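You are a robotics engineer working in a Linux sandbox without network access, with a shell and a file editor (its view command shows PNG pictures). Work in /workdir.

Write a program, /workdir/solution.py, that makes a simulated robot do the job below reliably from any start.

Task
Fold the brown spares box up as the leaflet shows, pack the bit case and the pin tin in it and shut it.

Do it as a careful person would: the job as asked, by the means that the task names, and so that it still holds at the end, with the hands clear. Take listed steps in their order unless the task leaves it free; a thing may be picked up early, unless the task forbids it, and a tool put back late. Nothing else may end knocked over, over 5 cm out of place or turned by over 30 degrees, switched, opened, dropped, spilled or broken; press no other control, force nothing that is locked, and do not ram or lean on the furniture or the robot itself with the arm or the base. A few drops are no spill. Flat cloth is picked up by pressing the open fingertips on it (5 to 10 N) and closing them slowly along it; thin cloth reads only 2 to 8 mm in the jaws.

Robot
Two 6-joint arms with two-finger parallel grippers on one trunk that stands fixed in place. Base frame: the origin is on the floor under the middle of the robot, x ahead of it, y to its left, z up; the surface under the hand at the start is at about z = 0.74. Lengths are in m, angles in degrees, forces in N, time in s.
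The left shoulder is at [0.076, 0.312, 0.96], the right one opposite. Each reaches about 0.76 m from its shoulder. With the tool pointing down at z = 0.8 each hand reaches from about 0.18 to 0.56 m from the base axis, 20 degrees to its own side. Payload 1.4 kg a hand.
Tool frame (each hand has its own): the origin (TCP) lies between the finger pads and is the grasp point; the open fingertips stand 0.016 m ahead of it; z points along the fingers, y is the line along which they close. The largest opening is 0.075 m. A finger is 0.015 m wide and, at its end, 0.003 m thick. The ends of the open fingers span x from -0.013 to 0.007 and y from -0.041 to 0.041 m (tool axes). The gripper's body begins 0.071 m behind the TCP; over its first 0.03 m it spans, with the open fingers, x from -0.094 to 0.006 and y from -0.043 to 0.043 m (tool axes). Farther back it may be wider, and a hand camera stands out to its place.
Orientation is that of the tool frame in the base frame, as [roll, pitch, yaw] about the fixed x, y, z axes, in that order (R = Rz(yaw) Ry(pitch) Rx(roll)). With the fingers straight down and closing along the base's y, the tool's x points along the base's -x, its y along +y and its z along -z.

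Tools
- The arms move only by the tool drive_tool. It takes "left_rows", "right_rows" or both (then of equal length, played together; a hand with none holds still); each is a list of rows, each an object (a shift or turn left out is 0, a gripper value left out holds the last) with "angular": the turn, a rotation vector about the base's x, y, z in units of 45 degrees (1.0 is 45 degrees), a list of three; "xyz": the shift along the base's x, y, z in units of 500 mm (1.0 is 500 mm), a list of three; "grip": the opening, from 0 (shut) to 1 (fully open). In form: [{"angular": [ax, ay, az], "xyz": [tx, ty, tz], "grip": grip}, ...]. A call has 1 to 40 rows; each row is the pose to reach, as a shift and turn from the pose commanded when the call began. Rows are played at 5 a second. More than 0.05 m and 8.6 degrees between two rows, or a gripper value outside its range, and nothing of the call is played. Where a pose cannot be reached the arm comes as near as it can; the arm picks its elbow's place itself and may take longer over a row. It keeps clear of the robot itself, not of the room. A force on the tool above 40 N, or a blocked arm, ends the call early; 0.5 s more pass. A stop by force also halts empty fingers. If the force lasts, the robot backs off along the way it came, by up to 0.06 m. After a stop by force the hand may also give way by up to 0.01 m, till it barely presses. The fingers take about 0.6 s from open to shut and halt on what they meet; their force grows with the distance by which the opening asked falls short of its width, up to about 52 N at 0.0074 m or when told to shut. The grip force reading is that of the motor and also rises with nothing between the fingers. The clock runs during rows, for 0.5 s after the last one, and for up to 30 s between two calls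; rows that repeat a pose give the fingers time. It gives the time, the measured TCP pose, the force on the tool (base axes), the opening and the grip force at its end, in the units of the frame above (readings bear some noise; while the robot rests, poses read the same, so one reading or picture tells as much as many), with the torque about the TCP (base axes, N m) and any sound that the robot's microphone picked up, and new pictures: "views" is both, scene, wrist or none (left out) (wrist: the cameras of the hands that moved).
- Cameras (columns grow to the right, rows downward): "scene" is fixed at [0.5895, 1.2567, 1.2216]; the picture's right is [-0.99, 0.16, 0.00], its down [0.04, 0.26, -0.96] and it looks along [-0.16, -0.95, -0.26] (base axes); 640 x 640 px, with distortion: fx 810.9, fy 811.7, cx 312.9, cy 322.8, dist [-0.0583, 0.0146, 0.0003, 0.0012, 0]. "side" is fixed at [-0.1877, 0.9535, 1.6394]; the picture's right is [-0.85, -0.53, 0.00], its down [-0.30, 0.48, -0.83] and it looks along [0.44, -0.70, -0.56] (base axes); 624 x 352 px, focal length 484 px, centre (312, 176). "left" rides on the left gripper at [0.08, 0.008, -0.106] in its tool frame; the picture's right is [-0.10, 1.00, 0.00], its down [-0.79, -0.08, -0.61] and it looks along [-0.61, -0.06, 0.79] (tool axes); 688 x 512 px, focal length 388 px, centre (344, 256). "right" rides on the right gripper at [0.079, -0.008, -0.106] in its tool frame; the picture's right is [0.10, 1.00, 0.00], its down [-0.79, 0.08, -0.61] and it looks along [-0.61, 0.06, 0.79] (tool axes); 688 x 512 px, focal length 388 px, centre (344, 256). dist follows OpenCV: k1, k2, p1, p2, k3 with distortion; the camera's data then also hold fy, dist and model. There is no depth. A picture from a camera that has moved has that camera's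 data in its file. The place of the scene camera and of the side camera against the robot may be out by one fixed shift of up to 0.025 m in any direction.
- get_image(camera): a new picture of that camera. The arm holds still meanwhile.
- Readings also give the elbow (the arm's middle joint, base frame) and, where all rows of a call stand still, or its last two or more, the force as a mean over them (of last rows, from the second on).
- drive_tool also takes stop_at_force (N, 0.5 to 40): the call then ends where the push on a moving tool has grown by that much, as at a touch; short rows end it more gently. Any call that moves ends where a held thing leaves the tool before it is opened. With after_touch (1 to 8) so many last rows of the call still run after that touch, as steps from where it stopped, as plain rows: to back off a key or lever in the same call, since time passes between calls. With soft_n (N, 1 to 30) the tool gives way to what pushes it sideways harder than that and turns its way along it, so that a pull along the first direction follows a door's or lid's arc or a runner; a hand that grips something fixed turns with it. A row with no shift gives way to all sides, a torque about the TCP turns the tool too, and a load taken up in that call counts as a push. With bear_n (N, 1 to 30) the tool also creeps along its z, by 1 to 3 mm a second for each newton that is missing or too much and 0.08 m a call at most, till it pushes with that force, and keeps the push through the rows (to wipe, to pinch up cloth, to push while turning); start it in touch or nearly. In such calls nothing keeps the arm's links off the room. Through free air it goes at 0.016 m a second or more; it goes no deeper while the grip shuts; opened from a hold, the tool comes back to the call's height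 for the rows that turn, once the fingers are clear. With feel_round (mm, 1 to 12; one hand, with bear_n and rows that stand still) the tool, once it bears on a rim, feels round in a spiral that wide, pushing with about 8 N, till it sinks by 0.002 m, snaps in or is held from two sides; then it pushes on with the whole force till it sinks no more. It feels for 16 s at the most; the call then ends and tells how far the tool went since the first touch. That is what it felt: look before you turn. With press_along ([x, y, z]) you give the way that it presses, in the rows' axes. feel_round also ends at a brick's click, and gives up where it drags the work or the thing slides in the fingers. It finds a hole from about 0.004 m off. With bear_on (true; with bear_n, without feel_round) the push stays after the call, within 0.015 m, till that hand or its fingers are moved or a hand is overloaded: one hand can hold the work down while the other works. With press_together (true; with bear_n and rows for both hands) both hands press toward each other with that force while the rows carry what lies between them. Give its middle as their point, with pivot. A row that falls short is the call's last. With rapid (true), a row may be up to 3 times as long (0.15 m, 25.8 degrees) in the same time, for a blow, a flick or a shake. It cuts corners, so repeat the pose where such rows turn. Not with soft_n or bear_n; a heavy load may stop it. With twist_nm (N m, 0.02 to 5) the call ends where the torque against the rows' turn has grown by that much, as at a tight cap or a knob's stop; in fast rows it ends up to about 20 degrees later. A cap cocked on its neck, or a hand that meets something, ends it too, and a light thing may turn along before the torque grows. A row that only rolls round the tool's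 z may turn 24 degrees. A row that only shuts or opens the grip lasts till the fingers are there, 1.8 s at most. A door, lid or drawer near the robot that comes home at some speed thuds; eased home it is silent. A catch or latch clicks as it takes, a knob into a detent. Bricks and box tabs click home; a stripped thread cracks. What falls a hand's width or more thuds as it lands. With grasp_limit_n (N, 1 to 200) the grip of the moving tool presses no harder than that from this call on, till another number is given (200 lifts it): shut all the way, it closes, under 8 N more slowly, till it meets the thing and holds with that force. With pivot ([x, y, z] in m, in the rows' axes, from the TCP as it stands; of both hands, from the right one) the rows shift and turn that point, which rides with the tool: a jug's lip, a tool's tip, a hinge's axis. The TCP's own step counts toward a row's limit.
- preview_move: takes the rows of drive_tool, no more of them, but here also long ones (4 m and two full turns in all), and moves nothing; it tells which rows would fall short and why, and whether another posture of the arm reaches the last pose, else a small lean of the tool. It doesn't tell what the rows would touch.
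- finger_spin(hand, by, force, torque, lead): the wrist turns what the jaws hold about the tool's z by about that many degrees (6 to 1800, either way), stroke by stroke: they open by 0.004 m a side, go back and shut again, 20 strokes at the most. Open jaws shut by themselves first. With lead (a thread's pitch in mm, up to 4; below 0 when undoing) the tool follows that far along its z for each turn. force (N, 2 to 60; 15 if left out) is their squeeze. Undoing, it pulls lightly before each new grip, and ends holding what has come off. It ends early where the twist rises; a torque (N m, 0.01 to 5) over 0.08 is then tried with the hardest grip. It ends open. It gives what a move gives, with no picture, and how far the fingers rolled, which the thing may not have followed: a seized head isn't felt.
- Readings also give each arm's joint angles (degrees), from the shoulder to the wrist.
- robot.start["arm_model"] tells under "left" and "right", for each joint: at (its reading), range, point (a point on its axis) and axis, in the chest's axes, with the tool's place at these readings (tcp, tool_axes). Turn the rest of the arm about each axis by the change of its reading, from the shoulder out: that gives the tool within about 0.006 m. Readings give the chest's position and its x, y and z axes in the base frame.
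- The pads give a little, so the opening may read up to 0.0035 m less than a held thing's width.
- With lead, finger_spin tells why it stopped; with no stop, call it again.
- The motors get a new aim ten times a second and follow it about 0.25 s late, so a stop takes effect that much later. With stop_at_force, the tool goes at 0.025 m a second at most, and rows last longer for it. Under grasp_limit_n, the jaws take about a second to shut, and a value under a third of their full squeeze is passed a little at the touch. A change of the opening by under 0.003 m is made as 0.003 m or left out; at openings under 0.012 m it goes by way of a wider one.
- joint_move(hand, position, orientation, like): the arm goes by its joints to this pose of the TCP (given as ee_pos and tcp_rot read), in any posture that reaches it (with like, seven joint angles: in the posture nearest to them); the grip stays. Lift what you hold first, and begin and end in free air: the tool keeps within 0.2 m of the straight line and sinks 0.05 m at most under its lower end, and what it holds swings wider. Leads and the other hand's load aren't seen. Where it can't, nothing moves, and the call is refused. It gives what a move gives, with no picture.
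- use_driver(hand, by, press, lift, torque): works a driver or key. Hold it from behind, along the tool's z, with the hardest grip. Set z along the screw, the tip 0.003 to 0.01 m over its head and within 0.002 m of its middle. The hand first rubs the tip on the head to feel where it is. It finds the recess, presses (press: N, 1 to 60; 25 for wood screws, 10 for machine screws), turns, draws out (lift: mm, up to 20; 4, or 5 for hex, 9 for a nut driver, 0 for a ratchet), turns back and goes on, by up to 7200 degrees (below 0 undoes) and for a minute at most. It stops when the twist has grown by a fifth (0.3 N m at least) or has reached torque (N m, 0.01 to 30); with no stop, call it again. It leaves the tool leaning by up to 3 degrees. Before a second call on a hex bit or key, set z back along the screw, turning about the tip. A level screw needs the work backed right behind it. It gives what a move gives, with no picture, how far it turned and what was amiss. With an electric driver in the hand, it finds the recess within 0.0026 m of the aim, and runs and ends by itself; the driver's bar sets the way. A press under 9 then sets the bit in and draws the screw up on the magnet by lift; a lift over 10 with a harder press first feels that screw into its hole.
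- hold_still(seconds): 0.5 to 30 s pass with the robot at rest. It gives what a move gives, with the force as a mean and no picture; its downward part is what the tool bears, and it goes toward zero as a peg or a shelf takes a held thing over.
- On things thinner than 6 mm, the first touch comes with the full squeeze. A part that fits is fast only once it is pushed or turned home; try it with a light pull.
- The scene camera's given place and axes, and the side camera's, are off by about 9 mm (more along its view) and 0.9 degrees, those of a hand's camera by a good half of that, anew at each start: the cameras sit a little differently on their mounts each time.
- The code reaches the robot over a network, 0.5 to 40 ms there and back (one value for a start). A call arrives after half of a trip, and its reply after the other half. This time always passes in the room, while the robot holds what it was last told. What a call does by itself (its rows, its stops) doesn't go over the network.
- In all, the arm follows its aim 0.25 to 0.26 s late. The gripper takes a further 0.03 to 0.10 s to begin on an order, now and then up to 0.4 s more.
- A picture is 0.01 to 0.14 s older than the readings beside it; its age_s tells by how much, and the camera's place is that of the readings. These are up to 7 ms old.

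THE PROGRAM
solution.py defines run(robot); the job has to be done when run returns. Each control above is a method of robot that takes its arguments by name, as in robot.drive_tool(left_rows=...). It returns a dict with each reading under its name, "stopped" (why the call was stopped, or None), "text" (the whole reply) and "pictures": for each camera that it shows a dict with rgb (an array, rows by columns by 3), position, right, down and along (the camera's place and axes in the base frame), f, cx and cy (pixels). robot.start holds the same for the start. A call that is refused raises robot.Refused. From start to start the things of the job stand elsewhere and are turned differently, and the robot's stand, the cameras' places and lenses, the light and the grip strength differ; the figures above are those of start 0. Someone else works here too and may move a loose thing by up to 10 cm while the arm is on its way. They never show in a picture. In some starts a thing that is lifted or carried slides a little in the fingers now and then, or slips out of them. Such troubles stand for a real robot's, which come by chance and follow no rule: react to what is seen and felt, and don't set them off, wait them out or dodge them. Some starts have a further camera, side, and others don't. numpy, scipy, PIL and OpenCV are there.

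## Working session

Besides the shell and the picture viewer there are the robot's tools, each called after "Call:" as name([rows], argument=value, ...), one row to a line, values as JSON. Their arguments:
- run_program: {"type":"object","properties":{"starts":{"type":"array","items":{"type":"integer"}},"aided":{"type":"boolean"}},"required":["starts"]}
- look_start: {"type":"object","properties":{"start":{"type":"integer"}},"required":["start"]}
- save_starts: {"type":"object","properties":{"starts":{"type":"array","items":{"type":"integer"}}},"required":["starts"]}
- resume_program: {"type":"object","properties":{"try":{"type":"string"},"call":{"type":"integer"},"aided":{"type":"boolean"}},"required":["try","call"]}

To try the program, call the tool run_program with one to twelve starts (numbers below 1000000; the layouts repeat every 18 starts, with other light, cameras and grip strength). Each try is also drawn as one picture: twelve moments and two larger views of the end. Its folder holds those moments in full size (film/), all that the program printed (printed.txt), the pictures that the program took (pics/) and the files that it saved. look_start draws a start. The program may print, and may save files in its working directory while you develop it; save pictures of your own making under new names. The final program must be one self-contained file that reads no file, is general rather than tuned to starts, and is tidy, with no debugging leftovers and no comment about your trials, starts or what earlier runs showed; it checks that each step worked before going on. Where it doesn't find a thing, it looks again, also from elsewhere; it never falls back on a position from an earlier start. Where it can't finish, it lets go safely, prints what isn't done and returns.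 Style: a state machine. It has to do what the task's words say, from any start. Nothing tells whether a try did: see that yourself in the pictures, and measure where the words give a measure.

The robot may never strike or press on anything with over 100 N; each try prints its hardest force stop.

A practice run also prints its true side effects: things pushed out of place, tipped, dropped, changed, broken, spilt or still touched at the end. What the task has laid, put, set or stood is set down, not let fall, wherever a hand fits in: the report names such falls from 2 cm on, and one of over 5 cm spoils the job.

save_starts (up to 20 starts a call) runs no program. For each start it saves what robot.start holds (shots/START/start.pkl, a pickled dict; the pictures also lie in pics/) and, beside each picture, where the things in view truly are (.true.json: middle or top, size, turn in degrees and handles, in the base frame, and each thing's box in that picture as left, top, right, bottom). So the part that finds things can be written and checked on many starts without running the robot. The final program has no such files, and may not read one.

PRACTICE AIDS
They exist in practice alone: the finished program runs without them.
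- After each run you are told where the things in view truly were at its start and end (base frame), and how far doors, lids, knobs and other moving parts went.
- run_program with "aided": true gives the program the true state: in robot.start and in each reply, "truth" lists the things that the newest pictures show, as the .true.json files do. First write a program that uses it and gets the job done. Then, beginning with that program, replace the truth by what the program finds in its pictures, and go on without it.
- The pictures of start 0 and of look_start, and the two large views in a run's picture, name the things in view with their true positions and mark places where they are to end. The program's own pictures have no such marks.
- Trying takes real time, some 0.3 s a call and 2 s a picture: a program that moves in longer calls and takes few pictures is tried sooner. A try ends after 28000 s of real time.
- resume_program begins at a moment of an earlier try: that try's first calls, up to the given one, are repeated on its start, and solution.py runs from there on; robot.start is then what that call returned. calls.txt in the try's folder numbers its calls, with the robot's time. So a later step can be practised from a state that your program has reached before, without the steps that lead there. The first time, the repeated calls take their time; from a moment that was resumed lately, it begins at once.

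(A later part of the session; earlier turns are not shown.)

```bash
cd /workdir; cat src/6_fold.py
```

```text
# ---------------------------------------------------------------- folding

TRAY_PLACE = on_table(0.384, 0.075)       # where the box stands while its sides and front are folded up, ...
ROLL_PLACE = on_table(0.395, 0.075)       # ... while the front is rolled over, ...
LID_PLACE = on_table(0.34, 0.085, 7)      # ... and from then on


def swing(angle):
    """The back's and the lid's angles when the lid has been pushed this far round in all."""
    back = np.interp(angle, (73, 132, 145, 155, 165, 180), (40, 75, 82, 86, 88, 89))
    return {"back": back, "lid": angle - back}


class Folder(Bench):
    """The moves that fold the box. Creases spring back, so each is bent too far and held there."""

    def at(self, spot, rot, opening=0.0, push=(0, 0, 0), at=(0, 0, 0)):
        return touch(self.box.pose, spot, rot, opening, push, at)

    def reached(self, side):
        """Where the hand's working point has got to, in the box frame (mm)."""
        return apply(inv(self.box.pose) @ self.rig[side].tool, self.rig[side].way.point) / MM

    def tipping(self, point, axis, degrees):
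        """The motion that turns the box about a line of its own frame."""
        return self.box.pose @ about(np.array(point) * MM, axis, degrees) @ inv(self.box.pose)

    def on_base(self, side, v):
        e = SIDES[side]
        return self.at((0, v, CARD), hand(-e * 25, 22, -e * 65))

    def beside(self, side, v, z, lean=35, push=(0, 0, 0)):
        e = SIDES[side]
        return self.at((0, e * v, z), hand(0, lean, -e * 80), push=push)

    def hold_down(self, side, way, newtons):
        self.travel({side: way.up(77)})
        self.play({side: [way.up(12)]}, 0.2)
        self.play({side: [way, way.pressing(newtons)]}, 0.06)

    def let_go(self, side, opening=35):
        way = self.risen(side)
        self.play({side: [way, way.opened(opening)]}, grasp_limit_n=FULL_GRIP)
        self.lift(side)

    def grip(self, side, thickness, newtons=FULL_GRIP):
        """Shut the jaws on card."""
        self.play({side: [self.rig[side].way.opened(0)]}, hold=0.6, grasp_limit_n=newtons)
        if not thickness - 2.6 < self.rig[side].opening < thickness + 5:
            raise Trouble(f"the {side} hand has missed the card")

    def shift(self, side, way, goal):
        """Slide the box to the goal with the hand that grips it. Gives the hand's new waypoint."""
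        way = way.moved(goal @ inv(self.box.pose))
        self.play({side: [way.pressing(1)]}, 0.06, 15, 0.4)
        self.box = self.box.at(goal)
        return way

    def drag(self, goal):
        """Slide the box to the goal under two fingers that stand on its base."""
        start, avoid = self.box.pose, self.obstacles()
        midway = turn(Z, -yaw_of(blend(start, goal, 0.5)))

        def finger(side, ahead, spread):
            spots = [apply(where, midway @ (ahead, SIDES[side] * spread, CARD) * MM) for where in (start, goal)]
            for lean in (15, 5, 25, 35, 45):
                rot = turn(X, -SIDES[side] * 5) @ hand(0, lean, self.rig[side].facing(np.mean(spots, 0)) / 2)
                a, b = (touch(pose(p=spot), (0, 0, 0), rot) for spot in spots)
                if self.fits(side, [a.up(60), a, b, b.up(60)]) and self.fits(side, [a.up(60), a.up(14)], avoid):
                    return a, b

        for spread, ahead in product((70, 55), (0, 35, -35)):
            ends = {side: finger(side, ahead, spread) for side in SIDES}
            if all(ends.values()):
                break
        else:
            raise Trouble("the box is out of reach")
        self.approach({side: a.up(60) for side, (a, b) in ends.items()})
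        self.haul(ends, 11)
        self.lift(*SIDES, by=45)
        self.box = self.box.at(goal)

    def lift_side(self, side):
        """Pinch a flat side's edge against a finger that stands on the base, and tip it up."""
        e, width = SIDES[side], 135 - SIDE_FOLD

        def pinch(tilt, span, opening, v=66):
            rot = turn(X, e * tilt) @ hand(0, 0.6 * max(0, tilt - 10) - 1)
            return self.at((0, e * v, CARD), rot, opening, (0, 0, -22), (3, -e * span / 2, 0))

        first = pinch(-4, WIDE, WIDE, 64)
        self.approach({side: first.pressing(0).up(67), OTHER[side]: self.beside(OTHER[side], 170, 130, 15)})
        self.play({side: [first.pressing(0).up(12)]}, 0.15)
        self.play({side: [first.pressing(0).up(1), first]}, 0.05)
        self.play({side: [pinch(tilt, 68, 50) for tilt in (-4, -4, *np.arange(-4, -0.9, 0.5))]}, 0.05, hold=0,
                  grasp_limit_n=15)
        inside, path = self.rig[side].opening - width, []
        for angle in range(4, 60, 4):
            edge = inside + width * cos(angle), width * sin(angle) - CARD / 2
            if bearing(edge) < 24:
                tilt = bearing(edge)
                path.append(pinch(tilt, np.hypot(*edge), 50))
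        self.play({side: path}, 0.08, 25, 0.6)
        wide = pinch(tilt, WIDE, WIDE)
        self.play({side: [wide, wide.pressing(0), wide.pressing(0).up(7), pinch(0, WIDE, WIDE).pressing(0).up(57)]},
                  grasp_limit_n=FULL_GRIP)

    def fold_side(self, side):
        e, other = SIDES[side], OTHER[side]

        def arc(angle, newtons=0.0, radius=30.0):
            c, s = cos(angle), sin(angle)
            return self.beside(side, SIDE_FOLD + radius * c + 3 * s, CARD / 2 + radius * s - 3 * c,
                               push=(0, -e * newtons * s, newtons * c))

        hold = self.on_base(other, e * 5)
        self.approach({side: self.beside(side, 130, 70, 15), other: hold.up(77)})
        self.play({side: [self.beside(side, 152, 25)], other: [hold.up(17)]}, 0.2)
        self.play({side: [self.beside(side, 145, 12), self.beside(side, 138, 2.5)],
                   other: [hold, hold.pressing(18)]}, 0.06)
        self.play({side: [self.beside(side, 131, 3), arc(12, 1, 38)]
                   + [arc(a, min(5, a / 8), max(30, 40 - a / 5)) for a in (*range(20, 136, 8), 138)]}, 0.05, hold=4)
        self.play({side: [arc(a) for a in range(135, 55, -15)] + [self.beside(side, 120, 60)]})
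        self.lift(side, other)

    def on_ear(self, side, end, angle, radius):
        """The spot low on an ear's outside where a fingertip pushes it, and the push's direction."""
        name, k = f"{side} {end} ear", 1 if end == "back" else -1
        return self.box.on(name, (k * (EAR_FOLD + radius), SIDES[side] * 107, -6), {name: angle, side + " side": 82})

    def fold_back_ear(self, side):
        """Push the ear round with the inner finger, and squeeze it against the side."""
        e = SIDES[side]

        def jaws(spot, angle, opening, push=(0, 0, 0)):
            rot = turn(X, -e * np.interp(angle, (40, 85), (31, 0))) @ hand(e * np.interp(angle, (10, 75), (55, 0)), 5, 0)
            return self.at(spot, rot, opening, push, (0, -e * opening / 2, 0))

        def ear(angle, newtons=0.0):
            spot, normal = self.on_ear(side, "back", angle, 36)
            return jaws(spot, angle, np.interp(angle, (45, 80), (0, 117 - e * spot[1])), normal * newtons)

        self.play({side: [ear(-25).up(60), ear(-25)]}, 0.15)
        self.play({side: [ear(a, 2.2 * (a > 0)) for a in range(-25, 76, 10)]}, 0.06, hold=0)
        self.play({side: [ear(a, 2) for a in range(85, 126, 10)]}, 0.06, hold=0)
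        self.play({side: [jaws((37, e * 76, 18), 125, 16)]}, 0.02, hold=3)
        self.play({side: [ear(a) for a in range(120, 74, -15)] + [ear(75).up(60)]})

    def fold_front_ear(self, side):
        e = SIDES[side]

        def ear(angle, newtons=0.0):
            lean, toward, radius = (np.interp(angle, (0, 45, 90, 135), values) for values in
                                    ((38, 31, 20, 12), (100, 66, 32, 35), (42, 41, 39, 36)))
            spot, normal = self.on_ear(side, "front", angle, radius)
            return self.at(spot, hand(-e * (110 + max(0, angle) / 9), lean, -e * toward), push=normal * newtons)

        self.play({side: [self.at((-60, e * 150, 110), hand(-e * 70, 20, -e * 90)), ear(-25).up(60), ear(-25)]}, 0.15)
        self.play({side: [ear(a, 2.6 * (a > 0)) for a in (*range(-25, 136, 12), 138)]}, 0.07, hold=3)
        self.play({side: [ear(a) for a in range(135, 44, -15)] + [ear(45).up(60)]}, 0.12)

    def fold_ears(self, side, ends):
        """Fold the side's ears at these ends in, and push the side upright again."""
        e, other = SIDES[side], OTHER[side]
        hold = self.on_base(other, -e * 50)
        self.approach({side: self.beside(side, 150, 110, 15), other: hold.up(77)})
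        self.hold_down(other, hold, 20)
        for end in ends:
            (self.fold_front_ear if end == "front" else self.fold_back_ear)(side)
        outside = [self.beside(side, 130, 90, 25), self.beside(side, 125, 30, 25)]
        self.play({side: outside + [self.beside(side, 92, 30, 25, (0, -2 * e, 0))]}, 0.12, hold=1.6)
        self.play({side: outside[::-1]}, 0.12)
        self.lift(other)

    def on_side(self, side, u, angle, lean):
        """The open jaws astride a standing side."""
        e = SIDES[side]
        spot, _ = self.box.on(side + " side", (u, e * 107, CARD / 2), {side + " side": angle})
        return self.at(spot, turn(X, -e * (90 - angle)) @ hand(0, lean), 30)

    def scoop(self, spot, angle, lean, push):
        """The left hand's lower finger under the left edge of a panel that has swung so far up
        (> 0: toward the robot), at this spot of the box frame."""
        rot = turn(Y, -angle / 3.5)
        tip = spot + rot @ (10 * sin(0.7 * angle), 0, -8)
        return self.at(np.maximum(tip, (-np.inf, -np.inf, 5.5)), rot @ turn(X, -60) @ hand(0, lean), WIDE, push,
                       (0, WIDE / 2, 0))

    def raise_front(self):
        """Tilt the box by its right side, slip a finger under the front and swing that up."""
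        def arc(angle, share=1.0, v=76):
            radius = 54 + 0.2 * max(0, angle - 30)
            force = share * spring(angle) / (radius * MM)
            return self.scoop((-FOLD - radius * cos(angle), v, CARD / 2 + radius * sin(angle)), -angle, -14,
                              (force * sin(angle), -share * angle / 30, force * cos(angle)))

        wall, outside = self.on_side("right", 0, self.box["right side"], 5), arc(0, 0, 114)
        self.approach({"right": wall.up(60), "left": outside.up(70)})
        self.play({"right": [wall], "left": [outside.up(10)]}, 0.15)
        self.grip("right", CARD)
        wall, pivot = wall.opened(0), self.box.on("right side", (0, -107, CARD / 2))[0]
        tilt = self.tipping((253, 0, 0), Y, 5) @ self.tipping(pivot, X, 18)
        self.play({"right": [wall.moved(tilt)], "left": [outside]}, 0.05, 15)
        self.play({"left": [arc(0, 0)]}, 0.06)
        self.play({"right": [wall.up(5)]}, 0.04, 15)
        self.let_go("right", 30)
        self.hold_down("right", self.at((-12, -25, CARD), hand(45, 34, 80)), 24)
        self.play({"left": [arc(a) for a in (*range(15, 61, 9), 65, 71, 77, 83, 90)]}, 0.06, hold=4)
        self.play({"left": [arc(a, 0) for a in range(81, 53, -9)] + [arc(54, 0, 140), self.beside("left", 170, 110)]})
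        self.lift("right")

    def roll_front(self):
        """Push the front upright, roll it over the ears, squeeze it flat and let its tabs into their slots."""
        def jaws(spot, lean, opening, finger, push):
            return self.at(spot, turn(Y, -lean) @ hand(-90, 22), opening, push, (3, finger * opening / 2, 0))

        def curl(front, roll, lean, push, opening=0.0, away=0.0):
            spot, _ = self.box.on("inner", (INNER_FOLD - 24, 36, -away - 3 * cos(roll)),
                                  {"front": front, "top": roll / 2, "inner": roll / 2})
            return jaws(spot, lean, opening, 1, push)

        def cup(front, away=0.0):
            """The jaws round a front that is rolled already, but not latched."""
            spot, normal = self.box.on("front", (-FOLD - 33, 36, -away), {"front": front})
            way = jaws(spot, np.interp(front, (50, 88), (36, 22)), np.interp(front, (50, 88), (72, 52)), -1,
                       normal * max(0, front - 52) / 10)
            return replace(way, point=way.point * (1, -1, 1))

        def squeeze(z, opening, lean, push):
            return jaws((-64, 36, z), lean, opening, -1, push)

        wall = self.on_side("right", 15, self.box["right side"], 3)
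        self.approach({"right": wall.up(70)})
        self.play({"right": [wall]}, 0.15)
        self.grip("right", CARD)
        wall = self.shift("right", wall.opened(0), ROLL_PLACE)
        self.play({"right": [way.pressing(12) for way in (wall, self.on_side("right", 15, 88, 3).opened(0))]}, 0.05, 20)
        self.look({"right side": 88, "front": self.box["front"]}, ["left"])

        front = self.box["front"]
        angles = np.linspace(front, 88, 6)
        if self.box["top"] + self.box["inner"] < 50:
            first = curl(front - 4, 0, 19, (0, 0, 0), away=12)
            moves = ([curl(a, 0, 24, (2.4 * (a - front) / (88 - front), 0, 0)) for a in angles],
                     [curl(88, a, 24, (3.8, 0, 0), 2.5 * a) for a in (5, 10, 15, 20)],
                     [curl(88, a, 23, (4.9 - a / 36, 0, (30 - a) / 8), 50) for a in range(30, 91, 10)])
        else:
            first = cup(front, 10)
            moves = ([cup(a) for a in angles],)
        self.travel({"left": first.moved(pose(p=(-0.01, 0, 0.06)))})
        self.play({"left": [first]}, 0.12)
        for path in moves:
            self.play({"left": path}, 0.05, hold=0.4)
        if self.reached("left")[0] < -42:
            raise Trouble("the front has not rolled over")
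        self.play({"left": [squeeze(28, 40, 15, (2, 0, -8)), squeeze(24, 36, 8, (1, 0, -6)),
                            squeeze(20, 33, 3, (0, 0, -4))]}, 0.04)
        self.play({"left": [squeeze(17, 26, 0, (0, 0, -3)), squeeze(15, 22, 0, (0, 0, -2)),
                            squeeze(13, 10, 0, (0, 0, -2)).opened(0)]}, 0.01, hold=1)
        self.let_go("right", 30)
        self.seat_tabs()

    def press_top(self):
        """Press the right hand's fingertips on the rolled front."""
        top = self.at((-52, -52, 47), hand(15, 30, 85))
        self.play({"right": [top.up(43), top.up(8)]})
        self.play({"right": [top.up(1), top.pressing(18)]}, 0.05, hold=0.6)

    def seat_tabs(self):
        """Squeeze and ease the rolled front under the right hand's push, until its tabs click."""
        squeezing = self.rig["left"].way.pressing(3)
        self.press_top()
        for _ in range(5):
            self.play({"left": [squeezing.opened(14)]}, hold=1)
            if self.latched:
                break
            self.play({"left": [squeezing]}, hold=0.8)
        way = self.risen("left")
        self.play({"left": [way, way.opened(30 if self.latched else 60)]})
        self.lift(*SIDES, by=60)

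    def grab_front(self, side="right", lean=35):
        """Take the box by its double front wall and slide it to its place. Gives the hand's waypoint."""
        e = SIDES[side]
        way = self.at((-58.3, e * 50, 24), hand(-e * 90, lean), 35)
        self.approach({side: way.up(60)})
        self.play({side: [way]}, 0.12)
        self.grip(side, 3 * CARD, 22)
        return self.shift(side, way.opened(0), LID_PLACE)

    def slide(self):
        side = "right" if self.box.pose[1, 3] < 0.16 else "left"
        self.grab_front(side)
        self.let_go(side)

    def raise_back(self):
        """Tilt the box by its front, slip a finger under the lid and swing lid and back up."""
        def arc(angle, share=1.0, v=108):
            lid = min(angle / 4, 15) + max(0, angle - 105)
            force = share * (spring(angle - lid) / 0.105 if angle <= 105 else spring(lid) / 0.062)
            spot, _ = self.box.on("lid", (FOLD + 105, v, CARD / 2), {"back": angle - lid, "lid": lid})
            return self.scoop(spot, angle, 10, (-force * sin(angle), -share * angle / 60, force * cos(angle)))

        front, outside = self.grab_front(), arc(0, 0, 143)
        self.travel({"left": outside.up(70)})
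        self.play({"left": [outside.up(10)], "right": [front.moved(self.tipping((-63, 0, 0), Y, -9))]}, 0.15, 30)
        self.play({"left": [outside.up(5), arc(0, 0).up(5)]}, 0.06)
        self.play({"left": [arc(15)], "right": [front.pressing(12)]}, 0.04, 15)
        self.play({"left": [arc(a) for a in (*range(20, 61, 10), *range(70, 116, 9))]}, 0.08, hold=3)
        self.play({"left": [arc(a, 0) for a in range(105, 55, -10)] + [arc(55, 0, 160), self.beside("left", 180, 140)]})
        self.let_go("right")

    def astride(self, side, panel, spot, slant, angles, push=(0, 0, 0)):
        """The shut jaws on both faces of a panel, come from its far edge at a slant from the hand's side."""
        e, motion = SIDES[side], self.box.local(panel, angles)
        rot = motion[:3, :3] @ turn(Z, e * slant) @ ((0, 0, -1), (e, 0, 0), (0, -e, 0))
        return self.at(apply(motion, np.array(spot) * (1, e, 1) * MM) / MM, rot, 0, push)

    def on_wing(self, side, angles=None, push=(0, 0, 0)):
        return self.astride(side, side + " wing", (LID_FOLD + 70, WING_FOLD + 20, CARD / 2), 38, angles, push)

    def outside(self, side, way, mm):
        return way.moved(pose(p=self.box.pose[:3, 1] * SIDES[side] * mm * MM))

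    def crease_lid(self):
        """Tilt the box until the left wing is in reach, and bend the lid against the back by it."""
        back, lid = self.box["back"], self.box["lid"]

        def bent(angle, share=1.0):
            force = share * spring(angle, 2 * WING_FOLD) / (WALL * MM)
            return self.on_wing("left", {"lid": angle}, (force * sin(back), 0, -force * cos(back)))

        front, tilt = self.grab_front(), pose(p=X * 0.012) @ self.tipping((-63, 0, 0), Y, -25)
        self.play({"right": [front.moved(tilt).pressing(3)]}, 0.15)
        rot = self.on_wing("left", {"lid": lid + 8}).pose[:3, :3]
        wing = Way(tilt @ pose(rot, self.on_wing("left").pose[:3, 3]), 50)
        self.travel({"left": self.outside("left", wing, 40)})
        self.play({"left": [wing]}, 0.08)
        self.grip("left", CARD)
        self.play({"left": [bent(30)], "right": [replace(front, push=self.box.pose[:3, :3] @ (-2, 0, -12))]}, 0.08, 25)
        self.play({"left": [bent(45), bent(64)]}, 0.08, 25, 3)
        self.play({"left": [bent(52, 0.6), bent(40, 0.2), bent(32, 0)]}, 0.08, 25)
        way = self.risen("left").opened(30)
        self.play({"left": [way, way.back(50)]})
        self.let_go("right")

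    def fold_wings(self):
        """Take both wings, tilt the box by them into reach, and twist each in while the other steadies the lid."""
        def wing(side, angle):
            return self.on_wing(side, {side + " wing": angle}).moved(tilt)

        tilt = self.tipping((-63, 0, 0), Y, min(0, self.box["back"] + self.box["lid"] - 92))
        self.approach({side: self.outside(side, self.on_wing(side).opened(50), 28) for side in SIDES})
        self.play({side: [self.on_wing(side).opened(50)] for side in SIDES}, 0.08)
        for side in SIDES:
            self.grip(side, CARD)
        self.play({side: [self.on_wing(side).moved(tilt)] for side in SIDES}, 0.06)
        for side, rest in (("left", 62), ("right", 84)):
            self.play({side: [wing(side, a) for a in np.linspace(self.box[side + " wing"], 138, 13)]}, hold=4)
            self.play({side: [wing(side, a) for a in np.linspace(138, rest, 6)]})
        self.play({side: [wing(side, 84), wing(side, 84).moved(inv(tilt))] for side in SIDES}, 0.06)
        for side in ("right", "left"):
            way = self.risen(side).opened(25)
            self.play({side: [way, way.back(60)]})
        self.lift(*SIDES, by=30)

    def square_wings(self):
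        """Push both wings inward and squeeze them against the lid, so that they will pass inside the sides."""
        def jaws(side, v, before, behind, newtons):
            return self.astride(side, "lid", (LID_FOLD + 70, v, (before - behind) / 2), 38, None,
                                (0, -SIDES[side] * newtons, 0)).opened(before + behind)

        inward = ((130, 27, 8, 0), (88, 27, 8, 1.5), (80, 25, 2, 3), (68, 22, 0, 3.5), (54, 13, 0, 2))
        outward = ((54, 25, 0, 0), (54, 42, 0, 0), (54, 50, 7, 0), (130, 50, 7, 0))
        self.approach({side: jaws(side, *inward[0]) for side in SIDES})
        self.play({side: [jaws(side, *step) for step in inward] for side in SIDES}, 0.04, hold=3)
        self.play({side: [jaws(side, *step) for step in outward] for side in SIDES}, 0.06)
        self.lift(*SIDES, by=30)

    def fold_flap(self):
        """Tilt the box until the flap is in reach, and twist that in, giving with the lid."""
        back, lid = self.box["back"], self.box["lid"]

        def flap(angle):
            give = np.clip(143 - back - lid - 0.8 * angle, 51 - back - lid, 0) / 2
            return self.astride("left", "flap", (FLAP_FOLD + 14, 40, CARD / 2), 28,
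                                {"back": back + give, "lid": lid + give, "flap": angle})

        front, tilt = self.grab_front(lean=45), self.tipping((-63, 0, 0), Y, -12)
        self.play({"right": [front.moved(tilt).pressing(3)]})
        first = flap(self.box["flap"]).moved(tilt).opened(50)
        self.travel({"left": self.outside("left", first, 65)})
        self.play({"left": [first]}, 0.08)
        self.grip("left", CARD)
        angles = np.linspace(self.box["flap"] + 18, 112, 11)
        self.play({"left": [flap(a) for a in angles], "right": [front.pressing(10)]}, hold=4)
        last = flap(62).opened(30)
        self.play({"left": [flap(a) for a in np.linspace(112, 62, 6)] + [last, last.back(50)]})
        self.lift("left", by=50)
        self.let_go("right")

    def ridge(self, angle, flap, share=0.0, away=0.0, wide=None, newtons=0.0):
        """The right hand's jaws across the ridge between lid and flap, bending the flap that far in;
        or, with `wide` (opening, lean), only the finger on the lid."""
        angles = {**swing(angle), "flap": flap}
        lid, lid_normal = self.box.on("lid", (FLAP_FOLD - 22, -5, -away - (0 if wide else 3)), angles)
        tip, flap_normal = self.box.on("flap", (FLAP_FOLD + 21, -5, -away), angles)
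        lever = (tip - self.box.on("lid", (LID_FOLD, 0, 0), angles)[0]) * MM
        fu, fz = share * np.linalg.solve([flap_normal[::2], (-lever[2], lever[0])],
                                         (0.195 * max(0, flap - 60), spring(angles["lid"], 2 * WING_FOLD)))
        opening, lean = wide or (np.linalg.norm(lid - tip), bearing((lid - tip)[::2]))
        return self.at(lid, turn(Y, -lean) @ hand(90, 30), opening, (fu, 0, fz) + newtons * lid_normal,
                       (3, -opening / 2, 0))

    def backstop(self, away=0.0, newtons=0.0):
        return self.at((68 + away, -5, 33), hand(-75, 32, -125), push=(-newtons, 0, 0))

    def shut(self):
        """Hold the box down by a corner and swing the lid over; then back it from behind,
        bend the flap in behind the front and press it home."""
        def swinging(angle, away=0.0):
            return self.ridge(angle, 62, away=away, wide=(72, 0), newtons=0.02 * (angle - rest))

        rest = self.box["back"] + self.box["lid"]
        first = swinging(rest, 16 + 45 * cos(rest))
        corner = self.at((-58, 78, 47), hand(-80, 48, -86), 4, at=(6, 0, 0))
        self.approach({"left": corner.up(60), "right": first.back(70)})
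        self.play({"left": [corner.up(8)], "right": [first]})
        self.play({"left": [corner.up(1), corner.pressing(15)]}, 0.05)
        self.play({"right": [swinging(angle) for angle in np.linspace(rest, 138, 9)]}, 0.06, hold=0.4)
        if self.reached("right")[0] > 18:
            raise Trouble("the lid has stuck")
        self.play({"left": [corner, corner.up(5).back(50)], "right": [swinging(138), swinging(142)]})
        self.play({"left": [self.beside("left", 150, 120), self.backstop(14).up(70), self.backstop(14)],
                   "right": [swinging(149)]}, 0.12)
        self.play({"left": [self.backstop()], "right": [self.ridge(149, 62, newtons=1)]}, 0.04)
        tuck = ([self.ridge(149, flap, 0.45) for flap in (70, 80, 88, 95, 100, 104)]
                + [self.ridge(angle, 104, 0.45) for angle in (152, 157, 160, 163, 165, 167)])
        self.play({"right": tuck, "left": [self.backstop(0, max(0, way.push @ self.box.pose[:3, 0] - 1))
                                           for way in tuck]}, 0.03, 15)
        home = [self.ridge(167, 104, wide=wide, newtons=2) for wide in ((42, 18), (55, 5))]
        home += [self.ridge(angle, 90, wide=(55, 5), newtons=n) for angle, n in ((174, 3), (179, 3), (179, 4.5))]
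        self.play({"right": home, "left": [self.backstop(0, 1)]}, 0.03, 15, 2)
        self.play({"left": [self.backstop(8)]})
        self.lift(*SIDES)
```

```bash
cd /workdir; cat src/4_see.py src/5_base.py
```

```text
# ---------------------------------------------------------------- seeing

COARSE = 4                          # pixels to a cell of the coarse search
CELL = 0.004                        # the table map's cell (m), ...
MAP_FROM, MAP_SHAPE = np.array([0.05, -0.6]), (210, 300)   # ... its first cell and its size
ITEMS = {"bit case": (74.0, 46.0, 18.0), "pin tin": (62.0, 42.0, 18.0)}


class View:
    """A hand camera's picture, sorted by colour, with the joint readings it was taken at."""

    def __init__(self, picture, arm, q):
        self.arm, self.q, self.eye = arm, q, arm.eye(q)
        self.f, self.centre = picture["f"], np.array([picture["cx"], picture["cy"]])
        red, green, blue = cv2.split(cv2.GaussianBlur(picture["rgb"].astype(np.float32), (0, 0), 0.9) + 4)
        warm, cool, lit = np.log(red / green), np.log(blue / green), np.maximum(red, np.maximum(green, blue))
        self.warmth = red - green
        self.table = (warm < -0.04) & (cool > -0.55) & (cool < 0.08) & (lit > 35)
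        self.card = (warm > 0.14) & (cool > -2.2 * warm) & (cool < -0.6 * warm) & (lit > 55)
        self.colour = {"bit case": (cool > 0.16) & (warm < -0.08) & (lit > 40),
                       "pin tin": (cool < -0.95) & (cool < -3.2 * warm) & (warm > 0.03) & (lit > 60)}
        self.votes = cv2.resize(self.card.astype(np.float32) - self.table, None, fx=1 / COARSE, fy=1 / COARSE,
                                interpolation=cv2.INTER_AREA)

    def project(self, points):
        seen = apply(inv(self.eye), points)
        return seen[..., :2] / np.maximum(seen[..., 2:], 0.02) * self.f + self.centre

    def silhouette(self, solids, scale):
        mask = np.zeros([round(n * scale) for n in self.table.shape], np.uint8)
        pixels = np.round(((self.project(np.vstack(solids)) + 0.5) * scale - 0.5) * 16).astype(np.int32)
        for corners in np.split(pixels, np.cumsum([len(solid) for solid in solids])[:-1]):
            cv2.fillConvexPoly(mask, cv2.convexHull(corners), 1, shift=4)
        return mask

    def sample(self, image, pixels, scale=1):
        at = (pixels + 0.5) * scale - 0.5
        return map_coordinates(image.astype(np.float32), [at[..., 1], at[..., 0]], order=1)

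    def mapped(self, mask, height=0.0):
        """A mask of the picture as a map of the level plane so high above the table."""
        cells = MAP_FROM + np.moveaxis(np.indices(MAP_SHAPE), 0, -1) * CELL
        return self.sample(mask, self.project(np.dstack([cells, np.full(MAP_SHAPE, TABLE + height)]))) > 0.5

    def unproject(self, pixels, height):
        rays = np.c_[(pixels - self.centre) / self.f, np.ones(len(pixels))] @ self.eye[:3, :3].T
        return self.eye[:3, 3] + rays * (TABLE + height - self.eye[2, 3]) / np.minimum(rays[:, 2:], -0.05)


def match(box, views, creases=(), step=16.0):
    """Shift the box and bend the given creases until its silhouette covers the most card
    and the least table. Gives the box and its score."""
    expected = box

    def score(trial):
        solids = trial.solids()
        covered = sum(view.votes[view.silhouette(solids, 1 / COARSE) > 0].sum() for view in views)
        return covered - sum(min(abs(trial[name] - expected[name]), 30) for name in creases)

    best = score(box)
    while step > 1.5:
        middle = np.vstack(box.solids()).mean(0)
        trials = []
        for s in (step, -step):
            trials += [box.at(pose(p=axis * s * MM) @ box.pose) for axis in (X, Y)]
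            trials += [box.at(about(middle, Z, s / 2) @ box.pose)]
            trials += [box.bent({name: np.clip(box[name] + k * s, 0, 105)}) for name in creases for k in (1, 4)]
        scores = [score(trial) for trial in trials]
        if max(scores) > best:
            box, best = trials[np.argmax(scores)], max(scores)
        else:
            step /= 2
    return box, best


def outline_errors(view, box, reach):
    """Seek the border between card and table within `reach` pixels of the box's outline.
    Gives the edge points, their panels, their normals in the picture and the borders' distances."""
    points, directions, names = box.edges()
    pixels = view.project(points)
    along = view.project(points + directions * MM) - pixels
    normals = along[:, ::-1] * (1, -1) / (np.linalg.norm(along, axis=1, keepdims=True) + 1e-9)
    mask = view.silhouette(box.solids(), 2)
    outward = view.sample(mask, pixels - 1.2 * normals, 2) - view.sample(mask, pixels + 1.2 * normals, 2)
    keep = (np.abs(outward) > 0.7) & (pixels > 4).all(1) & (pixels < np.array(view.table.shape[::-1]) - 5).all(1)
    points, names, pixels, normals = points[keep], names[keep], pixels[keep], (normals * np.sign(outward)[:, None])[keep]

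    steps = np.arange(-reach - 1.5, reach + 1.6, 0.5)
    profile = view.sample(view.warmth, pixels[:, None] + steps[:, None] * normals[:, None])
    drop, steps = profile[:, :-4] - profile[:, 4:], steps[2:-2]
    i = np.clip((drop * np.exp(-0.5 * (steps / reach) ** 2)).argmax(1), 1, len(steps) - 2)
    before, peak, after = (drop[np.arange(len(i)), i + k] for k in (-1, 0, 1))
    errors = steps[i] + 0.25 * np.clip((before - after) / np.minimum(before - 2 * peak + after, -1e-6), -2, 2)
    found = pixels + errors[:, None] * normals
    good = ((peak > 9) & (view.sample(view.table, found + 3 * normals) > 0.5)
            & (view.sample(view.card, found - 3 * normals) + view.sample(view.card, found - 6 * normals) > 0.5))
    return points[good], names[good], normals[good], errors[good]


def refine(box, views, creases=(), free=(0, 1, 5), reaches=(10, 6, 4, 3)):
    """Fit the box's pose (the `free` ones of three shifts and three turns) and the given creases
    to the borders seen. Gives the box, the number of borders and the share of them that it meets."""
    expected, errors = box, np.zeros(0)
    stiffness = np.r_[np.array([1 / 0.02] * 3 + [1 / 0.1] * 3)[list(free)], [1 / 0.02] * len(creases)] ** 2
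    for reach in reaches:
        frames, origin, rates, errors = box.frames(), box.pose[:3, 3], [], []
        for view in views:
            points, names, normals, error = outline_errors(view, box, reach)
            seen = apply(inv(view.eye), points)
            slope = np.c_[normals, -(normals * seen[:, :2]).sum(1) / seen[:, 2]] * view.f / seen[:, 2:]
            slope = slope @ view.eye[:3, :3].T
            columns = [np.c_[slope, np.cross(points - origin, slope)][:, free]]
            for name in creases:
                _, point, axis, _ = PANELS[name]
                lever = points - apply(frames[name], np.r_[point, CARD / 2] * MM)
                moves = np.isin(names, [panel for panel in PANELS if name in lineage(panel)])
                columns.append((moves * (np.cross(lever, slope) @ frames[name][:3, :3] @ axis))[:, None])
            rates.append(np.hstack(columns))
            errors.append(error)
        rates, errors = np.vstack(rates), np.concatenate(errors)
        if len(errors) < 30:
            return box, len(errors), 0.0
        pull = np.r_[np.zeros(len(free)), [np.radians(expected[name] - box[name]) for name in creases]]
        change = np.zeros(len(pull))
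        for _ in range(6):
            weights = 1 / (1 + ((errors - rates @ change) / (reach / 3)) ** 2)
            change = np.linalg.solve(rates.T * weights @ rates + np.diag(stiffness),
                                     rates.T @ (weights * errors) + stiffness * pull)
        errors = errors - rates @ change
        motion = np.zeros(6)
        motion[list(free)] = change[:len(free)]
        box = box.at(pose(expm(motion[3:]) @ box.pose[:3, :3], origin + motion[:3]))
        box = box.bent({name: box[name] + np.degrees(d) for name, d in zip(creases, change[len(free):])})
    return box, len(errors), np.mean(np.abs(errors) < 2.5)


def search(box, views):
    """The box's pose with nothing known of where it stands, or None if there is no card in sight."""
    seen = [(view.mapped(view.card), view.mapped(view.table)) for view in views]
    cells = sum(card.astype(int) - table for card, table in seen) > 0
    cells[round((0.68 - MAP_FROM[0]) / CELL):] = False
    cells = cv2.morphologyEx(cells.astype(np.uint8), cv2.MORPH_OPEN, np.ones((9, 9), np.uint8))
    count, _, stats, middles = cv2.connectedComponentsWithStats(cells)
    if count < 2:
        return None
    middle = MAP_FROM + middles[1 + stats[1:, cv2.CC_STAT_AREA].argmax()][::-1] * CELL
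    offset = pose(p=-np.vstack(box.at(np.eye(4)).solids()).mean(0) * (1, 1, 0))
    return max((match(box.at(on_table(*middle, yaw) @ offset), views, step=32) for yaw in range(0, 360, 45)),
               key=lambda found: found[1])[0]


def find_item(name, view):
    """The pose of an item lying on the table (x along its length) and how far its
    outline is from the item's size (mm), or None."""
    length, width, height = ITEMS[name]
    mask = cv2.morphologyEx(view.colour[name].astype(np.uint8), cv2.MORPH_OPEN, np.ones((2, 2), np.uint8))
    count, labels = cv2.connectedComponents(cv2.dilate(mask, np.ones((9, 9), np.uint8)))
    found = []
    for label in range(1, count):
        pixels = np.argwhere((labels == label) & (mask > 0))[:, ::-1].astype(np.float32)
        if len(pixels) < 150:
            continue
        pixels = cv2.convexHull(pixels)[:, 0]
        top, waist = ((view.unproject(pixels, h * MM)[:, :2] / MM).astype(np.float32) for h in (height, height / 2))
        area, footprint = cv2.intersectConvexConvex(top, waist)
        if area > 0.3 * length * width:
            middle, size, yaw = cv2.minAreaRect(footprint)
            misfit = abs(max(size) - length) + abs(min(size) - width)
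            found.append((on_table(*np.array(middle) * MM, yaw + 90 * (size[0] < size[1])), misfit))
    return min(found, key=lambda item: item[1], default=None)


def item_solid(name, where):
    length, width, height = ITEMS[name]
    return apply(where, np.array(list(product((-length / 2, length / 2), (-width / 2, width / 2), (0, height)))) * MM)


def footprint(solids):
    """The table map's cells under the solids."""
    cells = np.zeros(MAP_SHAPE, np.uint8)
    for solid in solids:
        corners = np.round((solid[:, 1::-1] - MAP_FROM[::-1]) / CELL).astype(np.int32)
        cv2.fillConvexPoly(cells, cv2.convexHull(corners), 1)
    return cells > 0


def distance_to(cells):
    """Each cell's distance to the given ones (m); negative among them."""
    outside, inside = (cv2.distanceTransform(mask.astype(np.uint8), cv2.DIST_L2, 5) for mask in (~cells, cells))
    return np.clip(outside - inside, -1e3, 1e3) * CELL


def look_up(table_map, points):
    return map_coordinates(table_map, ((points[:, :2] - MAP_FROM) / CELL).T, order=1, mode="nearest")


# ---------------------------------------------------------------- keeping track

HEAD_ROOM = 1.01   # nothing on the table is higher than this


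def parked(side):
    return Way(pose(hand(0, 15), (0.23, SIDES[side] * 0.33, 1.0)), WIDE)


def viewpoint(target, heading, out, height, roll=0.0):
    """The hand's waypoint for a picture of `target` from `out` short of it and `height` above it."""
    rot = hand(heading, bearing((height, out)) - 26) @ turn(Z, roll)
    eye = np.r_[target[:2], TABLE + height] - turn(Z, heading) @ X * out
    return Way(pose(rot, eye - rot @ (0.08, 0, -0.106)), WIDE)


def between(ways, spacing=0.025):
    """The waypoints with others put in between them."""
    dense = ways[:1]
    for a, b in zip(ways, ways[1:]):
        distance, angle = gap(a.pose, b.pose)
        count = int(max(distance / spacing, angle / 15)) + 1
        dense += [a.toward(b, (i + 1) / count) for i in range(count)]
    return dense


class Bench:
    """The robot at its table: what it knows of the room, the box and the items, and how it finds out."""

    def __init__(self, robot):
        self.rig, self.box, self.items = Rig(robot), None, {}
        self.play = self.rig.play
        x, y = MAP_FROM[:, None, None] + np.indices(MAP_SHAPE) * CELL
        self.room = distance_to((x > 0.65) | (x > 0.29) & (y < -0.19))
        self.calibrated = False

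    @property
    def latched(self):
        """Whether the front's tabs have been heard to click."""
        return self.rig.clicks > 0

    def obstacles(self, but=None):
        """Points on the box and on the items, except the one named."""
        points = [self.box.edges()[0]] if self.box else [np.zeros((1, 3))]
        for name, where in self.items.items():
            if name != but:
                grid = product(np.linspace(-0.5, 0.5, 8), np.linspace(-0.5, 0.5, 6), (0.5, 1))
                points.append(apply(where, np.array(list(grid)) * ITEMS[name] * MM))
        return cKDTree(np.vstack(points))

    def leeway(self, points):
        """How far the points keep from the deck and from the ground plan of what stands in the room (m)."""
        x, _, z = points.T
        return min(np.maximum(x - PLATFORM[0], z - PLATFORM[1]).min() + 0.008, z.min() - TABLE + 0.01,
                   np.maximum(look_up(self.room, points), z - HEAD_ROOM).min())

    def fits(self, side, ways, avoid=None, leeway=0.008):
        """Whether the hand can follow these waypoints clear of the room and of the points to avoid."""
        q = None
        for way in between(ways):
            points = way.hull()
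            if self.leeway(points) < leeway or avoid is not None and avoid.query(points)[0].min() < 0.007:
                return False
            q, margin = self.rig[side].ik(way.pose, q)
            if margin < 3:
                return False
        return True

    def risen(self, side, mm=0):
        """The hand's waypoint, free of any push, so much higher."""
        return self.rig[side].way.pressing(0).up(mm)

    def lift(self, *sides, by=70):
        self.play({side: [self.risen(side), self.risen(side, 10), self.risen(side, by)] for side in sides}, 0.12)

    def route(self, side, goal):
        """Waypoints to the goal through free air: straight if that is clear, else over the top."""
        def overhead(way):
            foot, facing = self.rig[side].points[0, :2], self.rig[side].facing(way.pose[:3, 3])
            spot = foot + unit(way.pose[:2, 3] - foot) * min(np.linalg.norm(way.pose[:2, 3] - foot), 0.44)
            return Way(pose(hand(facing, 25), (*spot, 1.04)), way.opening)

        now, avoid = self.risen(side), self.obstacles()
        start = now.up(max(0, min(TABLE + 0.15, goal.pose[2, 3]) - now.pose[2, 3]) / MM)
        leeway = min(0.012, self.leeway(start.hull()), self.leeway(goal.hull())) - 0.004
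        for via in ([], [overhead(goal)], [overhead(start)]):
            if self.fits(side, between([start, *via, goal])[1:-1], avoid, leeway):
                return [start, *via, goal]
        return [start, overhead(start), overhead(goal), goal]

    def travel(self, ways):
        self.rig.relax(*(side for side in ways if self.rig[side].adrift))
        self.play({side: self.route(side, way) for side, way in ways.items()}, 0.2, hold=0.4)

    def approach(self, ways):
        """Travel to waypoints over the box, and see that it has not been moved meanwhile."""
        self.travel(ways)
        view = self.rig.view(next(iter(ways)))
        inside = cv2.erode(view.silhouette(self.box.solids(), 1 / COARSE), np.ones((9, 9), np.uint8)) > 0
        if (view.votes[inside] < -0.5).sum() > 30 + 0.02 * inside.sum():
            raise Trouble("the box is not where it was")

    def haul(self, ends, newtons):
        """Press fingertips on a thing and take it along, each from its first waypoint to its second.
        The fingers creep ahead of the thing a little, and the soft arms trail."""
        paths = {}
        for side, (a, b) in ends.items():
            push = newtons * (0.55 * unit(b.pose[:3, 3] - a.pose[:3, 3]) - Z)
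            paths[side] = [a, a.pressing(newtons)] + [replace(a.toward(b, s), push=push) for s in (0.1, 1.04)]
        self.play({side: [a.up(12)] for side, (a, b) in ends.items()}, 0.15)
        self.play(paths, 0.06)
        for _ in range(3):
            lags = {side: (path[-1].pose - self.rig[side].tool)[:3, 3] * (1, 1, 0) for side, path in paths.items()}
            if max(map(np.linalg.norm, lags.values())) < 0.003:
                break
            self.play({side: [replace(self.rig[side].way, push=self.rig[side].way.push + np.clip(250 * lag, -2, 2))]
                       for side, lag in lags.items()})
        self.play({side: [path[-1].pressing(newtons), path[-1].pressing(0), path[-1].pressing(0).up(15)]
                   for side, path in paths.items()}, 0.06)

    def park(self, *sides):
        self.travel({side: parked(side) for side in sides})

    def survey(self):
        """Pictures of the whole table."""
        views = []
        for x, y in ((0.27, 0.30), (0.30, 0.13)):
            self.travel({side: Way(pose(hand(0, 8), (x, e * y, 1.04)), WIDE) for side, e in SIDES.items()})
            views += [self.rig.view(side) for side in SIDES]
        return views

    def blank_views(self, side, box):
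        """Pictures of the flat blank from postures that between them move every joint,
        each with the blank's pose as it sees it."""
        arm, rng, sights = self.rig[side], np.random.default_rng(0), []
        for roll in (0, -40, -75, -100, -20, 35, 70, 100, 30):
            for _ in range(120):
                target = apply(box.pose, (rng.uniform(-0.02, 0.08), 0, 0))
                rot = (turn(Z, arm.facing(target)) @ turn(Y, -rng.uniform(0, 32)) @ turn(X, rng.uniform(-25, 25))
                       @ turn(Z, arm.sign * roll * rng.uniform(0.8, 1)) @ DOWN)
                eye = target - rot @ (-0.38, 0, 0.92) * rng.uniform(0.21, 0.31)
                way = Way(pose(rot, eye - rot @ (0.08, 0, -0.106)), WIDE)
                x, y, z = way.pose[:3, 3]
                if z > TABLE + 0.07 and arm.sign * y > -0.12 and x > 0.22 and self.fits(side, [arm.way, way][::-1]):
                    self.play({side: [way]}, 0.2, hold=0.4)
                    view = self.rig.view(side)
                    found, borders, share = refine(match(box, [view])[0], [view], free=range(6),
                                                   reaches=(24, 14, 8, 5, 3, 3))
                    if borders > 100 and share > 0.85:
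                        sights.append((view, inv(view.eye) @ found.pose))
                    break
        return sights

    def calibrate(self):
        """Find the blank, and the joint offsets and camera mounts that make all pictures of it agree."""
        box = search(Box(np.eye(4)), self.survey())
        if box is None:
            raise Trouble("no blank in sight")
        sights = []
        for side in ("right", "left"):
            self.park(OTHER[side])
            sights += self.blank_views(side, box)
        if min(sum(view.arm is self.rig[side] for view, _ in sights) for side in SIDES) < 5:
            raise Trouble("too few good pictures of the blank")

        def adopt(x):
            for arm, errors in zip(self.rig.arms.values(), x[3:].reshape(2, 12)):
                arm.mount_error, arm.offsets = errors[:6], errors[6:]
            return box.pose @ twist((x[0], x[1], 0, 0, 0, x[2]))

        def residuals(x):
            blank_pose, misses = adopt(x), []
            for view, seen in sights:
                miss = seen @ inv(blank_pose) @ view.arm.eye(view.q)
                turned = logm(miss[:3, :3])
                misses += [(miss[:3, 3] + np.cross(turned, (0, 0, 0.15))) / 0.0005, turned / np.radians(0.15)]
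            spread = np.r_[0.05, 0.05, 0.1, np.tile([0.004] * 3 + [0.007] * 3 + [0.01] * 3 + [0.035] * 3, 2)]
            return np.r_[np.concatenate(misses), x / spread]

        fit = least_squares(residuals, np.zeros(27), x_scale=0.01, loss="soft_l1", f_scale=2, max_nfev=12)
        agreed = fit.fun[:6 * len(sights)].std() < 2.2
        self.box = box.at(adopt(fit.x * agreed))
        for arm in self.rig.arms.values():
            arm.way = replace(arm.way, pose=arm.fk(arm.read_joints(arm.command) + arm.offsets))
        if not agreed:
            raise Trouble("the pictures of the blank disagree")
        for view, _ in sights:
            view.eye = view.arm.eye(view.q)
        self.map_room([view for view, _ in sights] + self.survey())
        self.calibrated = True

    def map_room(self, views):
        """Note the items, and take as free only what shows bare table, the blank or an item."""
        for name in ITEMS:
            self.note_item(name, views)
        loose = self.box.solids() + [item_solid(name, where) for name, where in self.items.items()]
        free = np.any([view.mapped(view.table) for view in views], 0) | (distance_to(footprint(loose)) < 0.012)
        free[:round((0.28 - MAP_FROM[0]) / CELL)] = True
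        self.room = distance_to(cv2.morphologyEx((~free).astype(np.uint8), cv2.MORPH_OPEN, np.ones((9, 9))) > 0)

    def note_item(self, name, views):
        """Note the item's pose from the picture that shows it best. Gives the misfit there (mm)."""
        found = [item for item in (find_item(name, view) for view in views) if item]
        where, misfit = min(found, key=lambda item: item[1], default=(None, np.inf))
        if misfit < 30:
            self.items[name] = where
        return misfit

    def lookouts(self, side):
        """The waypoints from which this hand can look at the box, the best first."""
        e, target = SIDES[side], apply(self.box.pose, (0.015, 0, 0))
        ways = (viewpoint(target + Y * e * aside, -e * heading, out, height) for heading, out, height, aside in
                ((78, 0.215, 0.27, 0), (55, 0.2, 0.3, 0.04), (95, 0.2, 0.31, 0.03), (30, 0.15, 0.31, 0.07)))
        return (way for way in ways if self.fits(side, [way]))

    def look(self, expected=None, sides=SIDES):
        """Find the box again, and how far the creases are bent that were to come to the expected angles."""
        expected, views = expected or {}, []
        lookouts = {side: self.lookouts(side) for side in sides}
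        for attempt in range(3):
            ways = {side: way for side in sides if (way := next(lookouts[side], None))}
            if ways:
                self.travel(ways)
                views += [self.rig.view(side) for side in ways]
            if attempt == 2 and len(sides) == 2:
                views += self.survey()
            guesses = [self.box.bent(expected), self.box] if expected else [self.box]
            if attempt:
                guesses += [found for guess in guesses if (found := search(guess, views))]
            box = max((match(guess, views, expected) for guess in guesses), key=lambda found: found[1])[0]
            box, borders, share = refine(box, views, expected)
            if borders > 60 * len(sides) and share > 0.7:
                self.box = box
                for name in ITEMS:
                    self.glimpse(name, views)
                return views
        raise Trouble("the box is not to be seen")

    def glimpse(self, name, views):
        """Note the item's pose if one of the pictures shows all of it."""
        known = dict(self.items)
        if self.note_item(name, views) > 8:
            self.items = known
```

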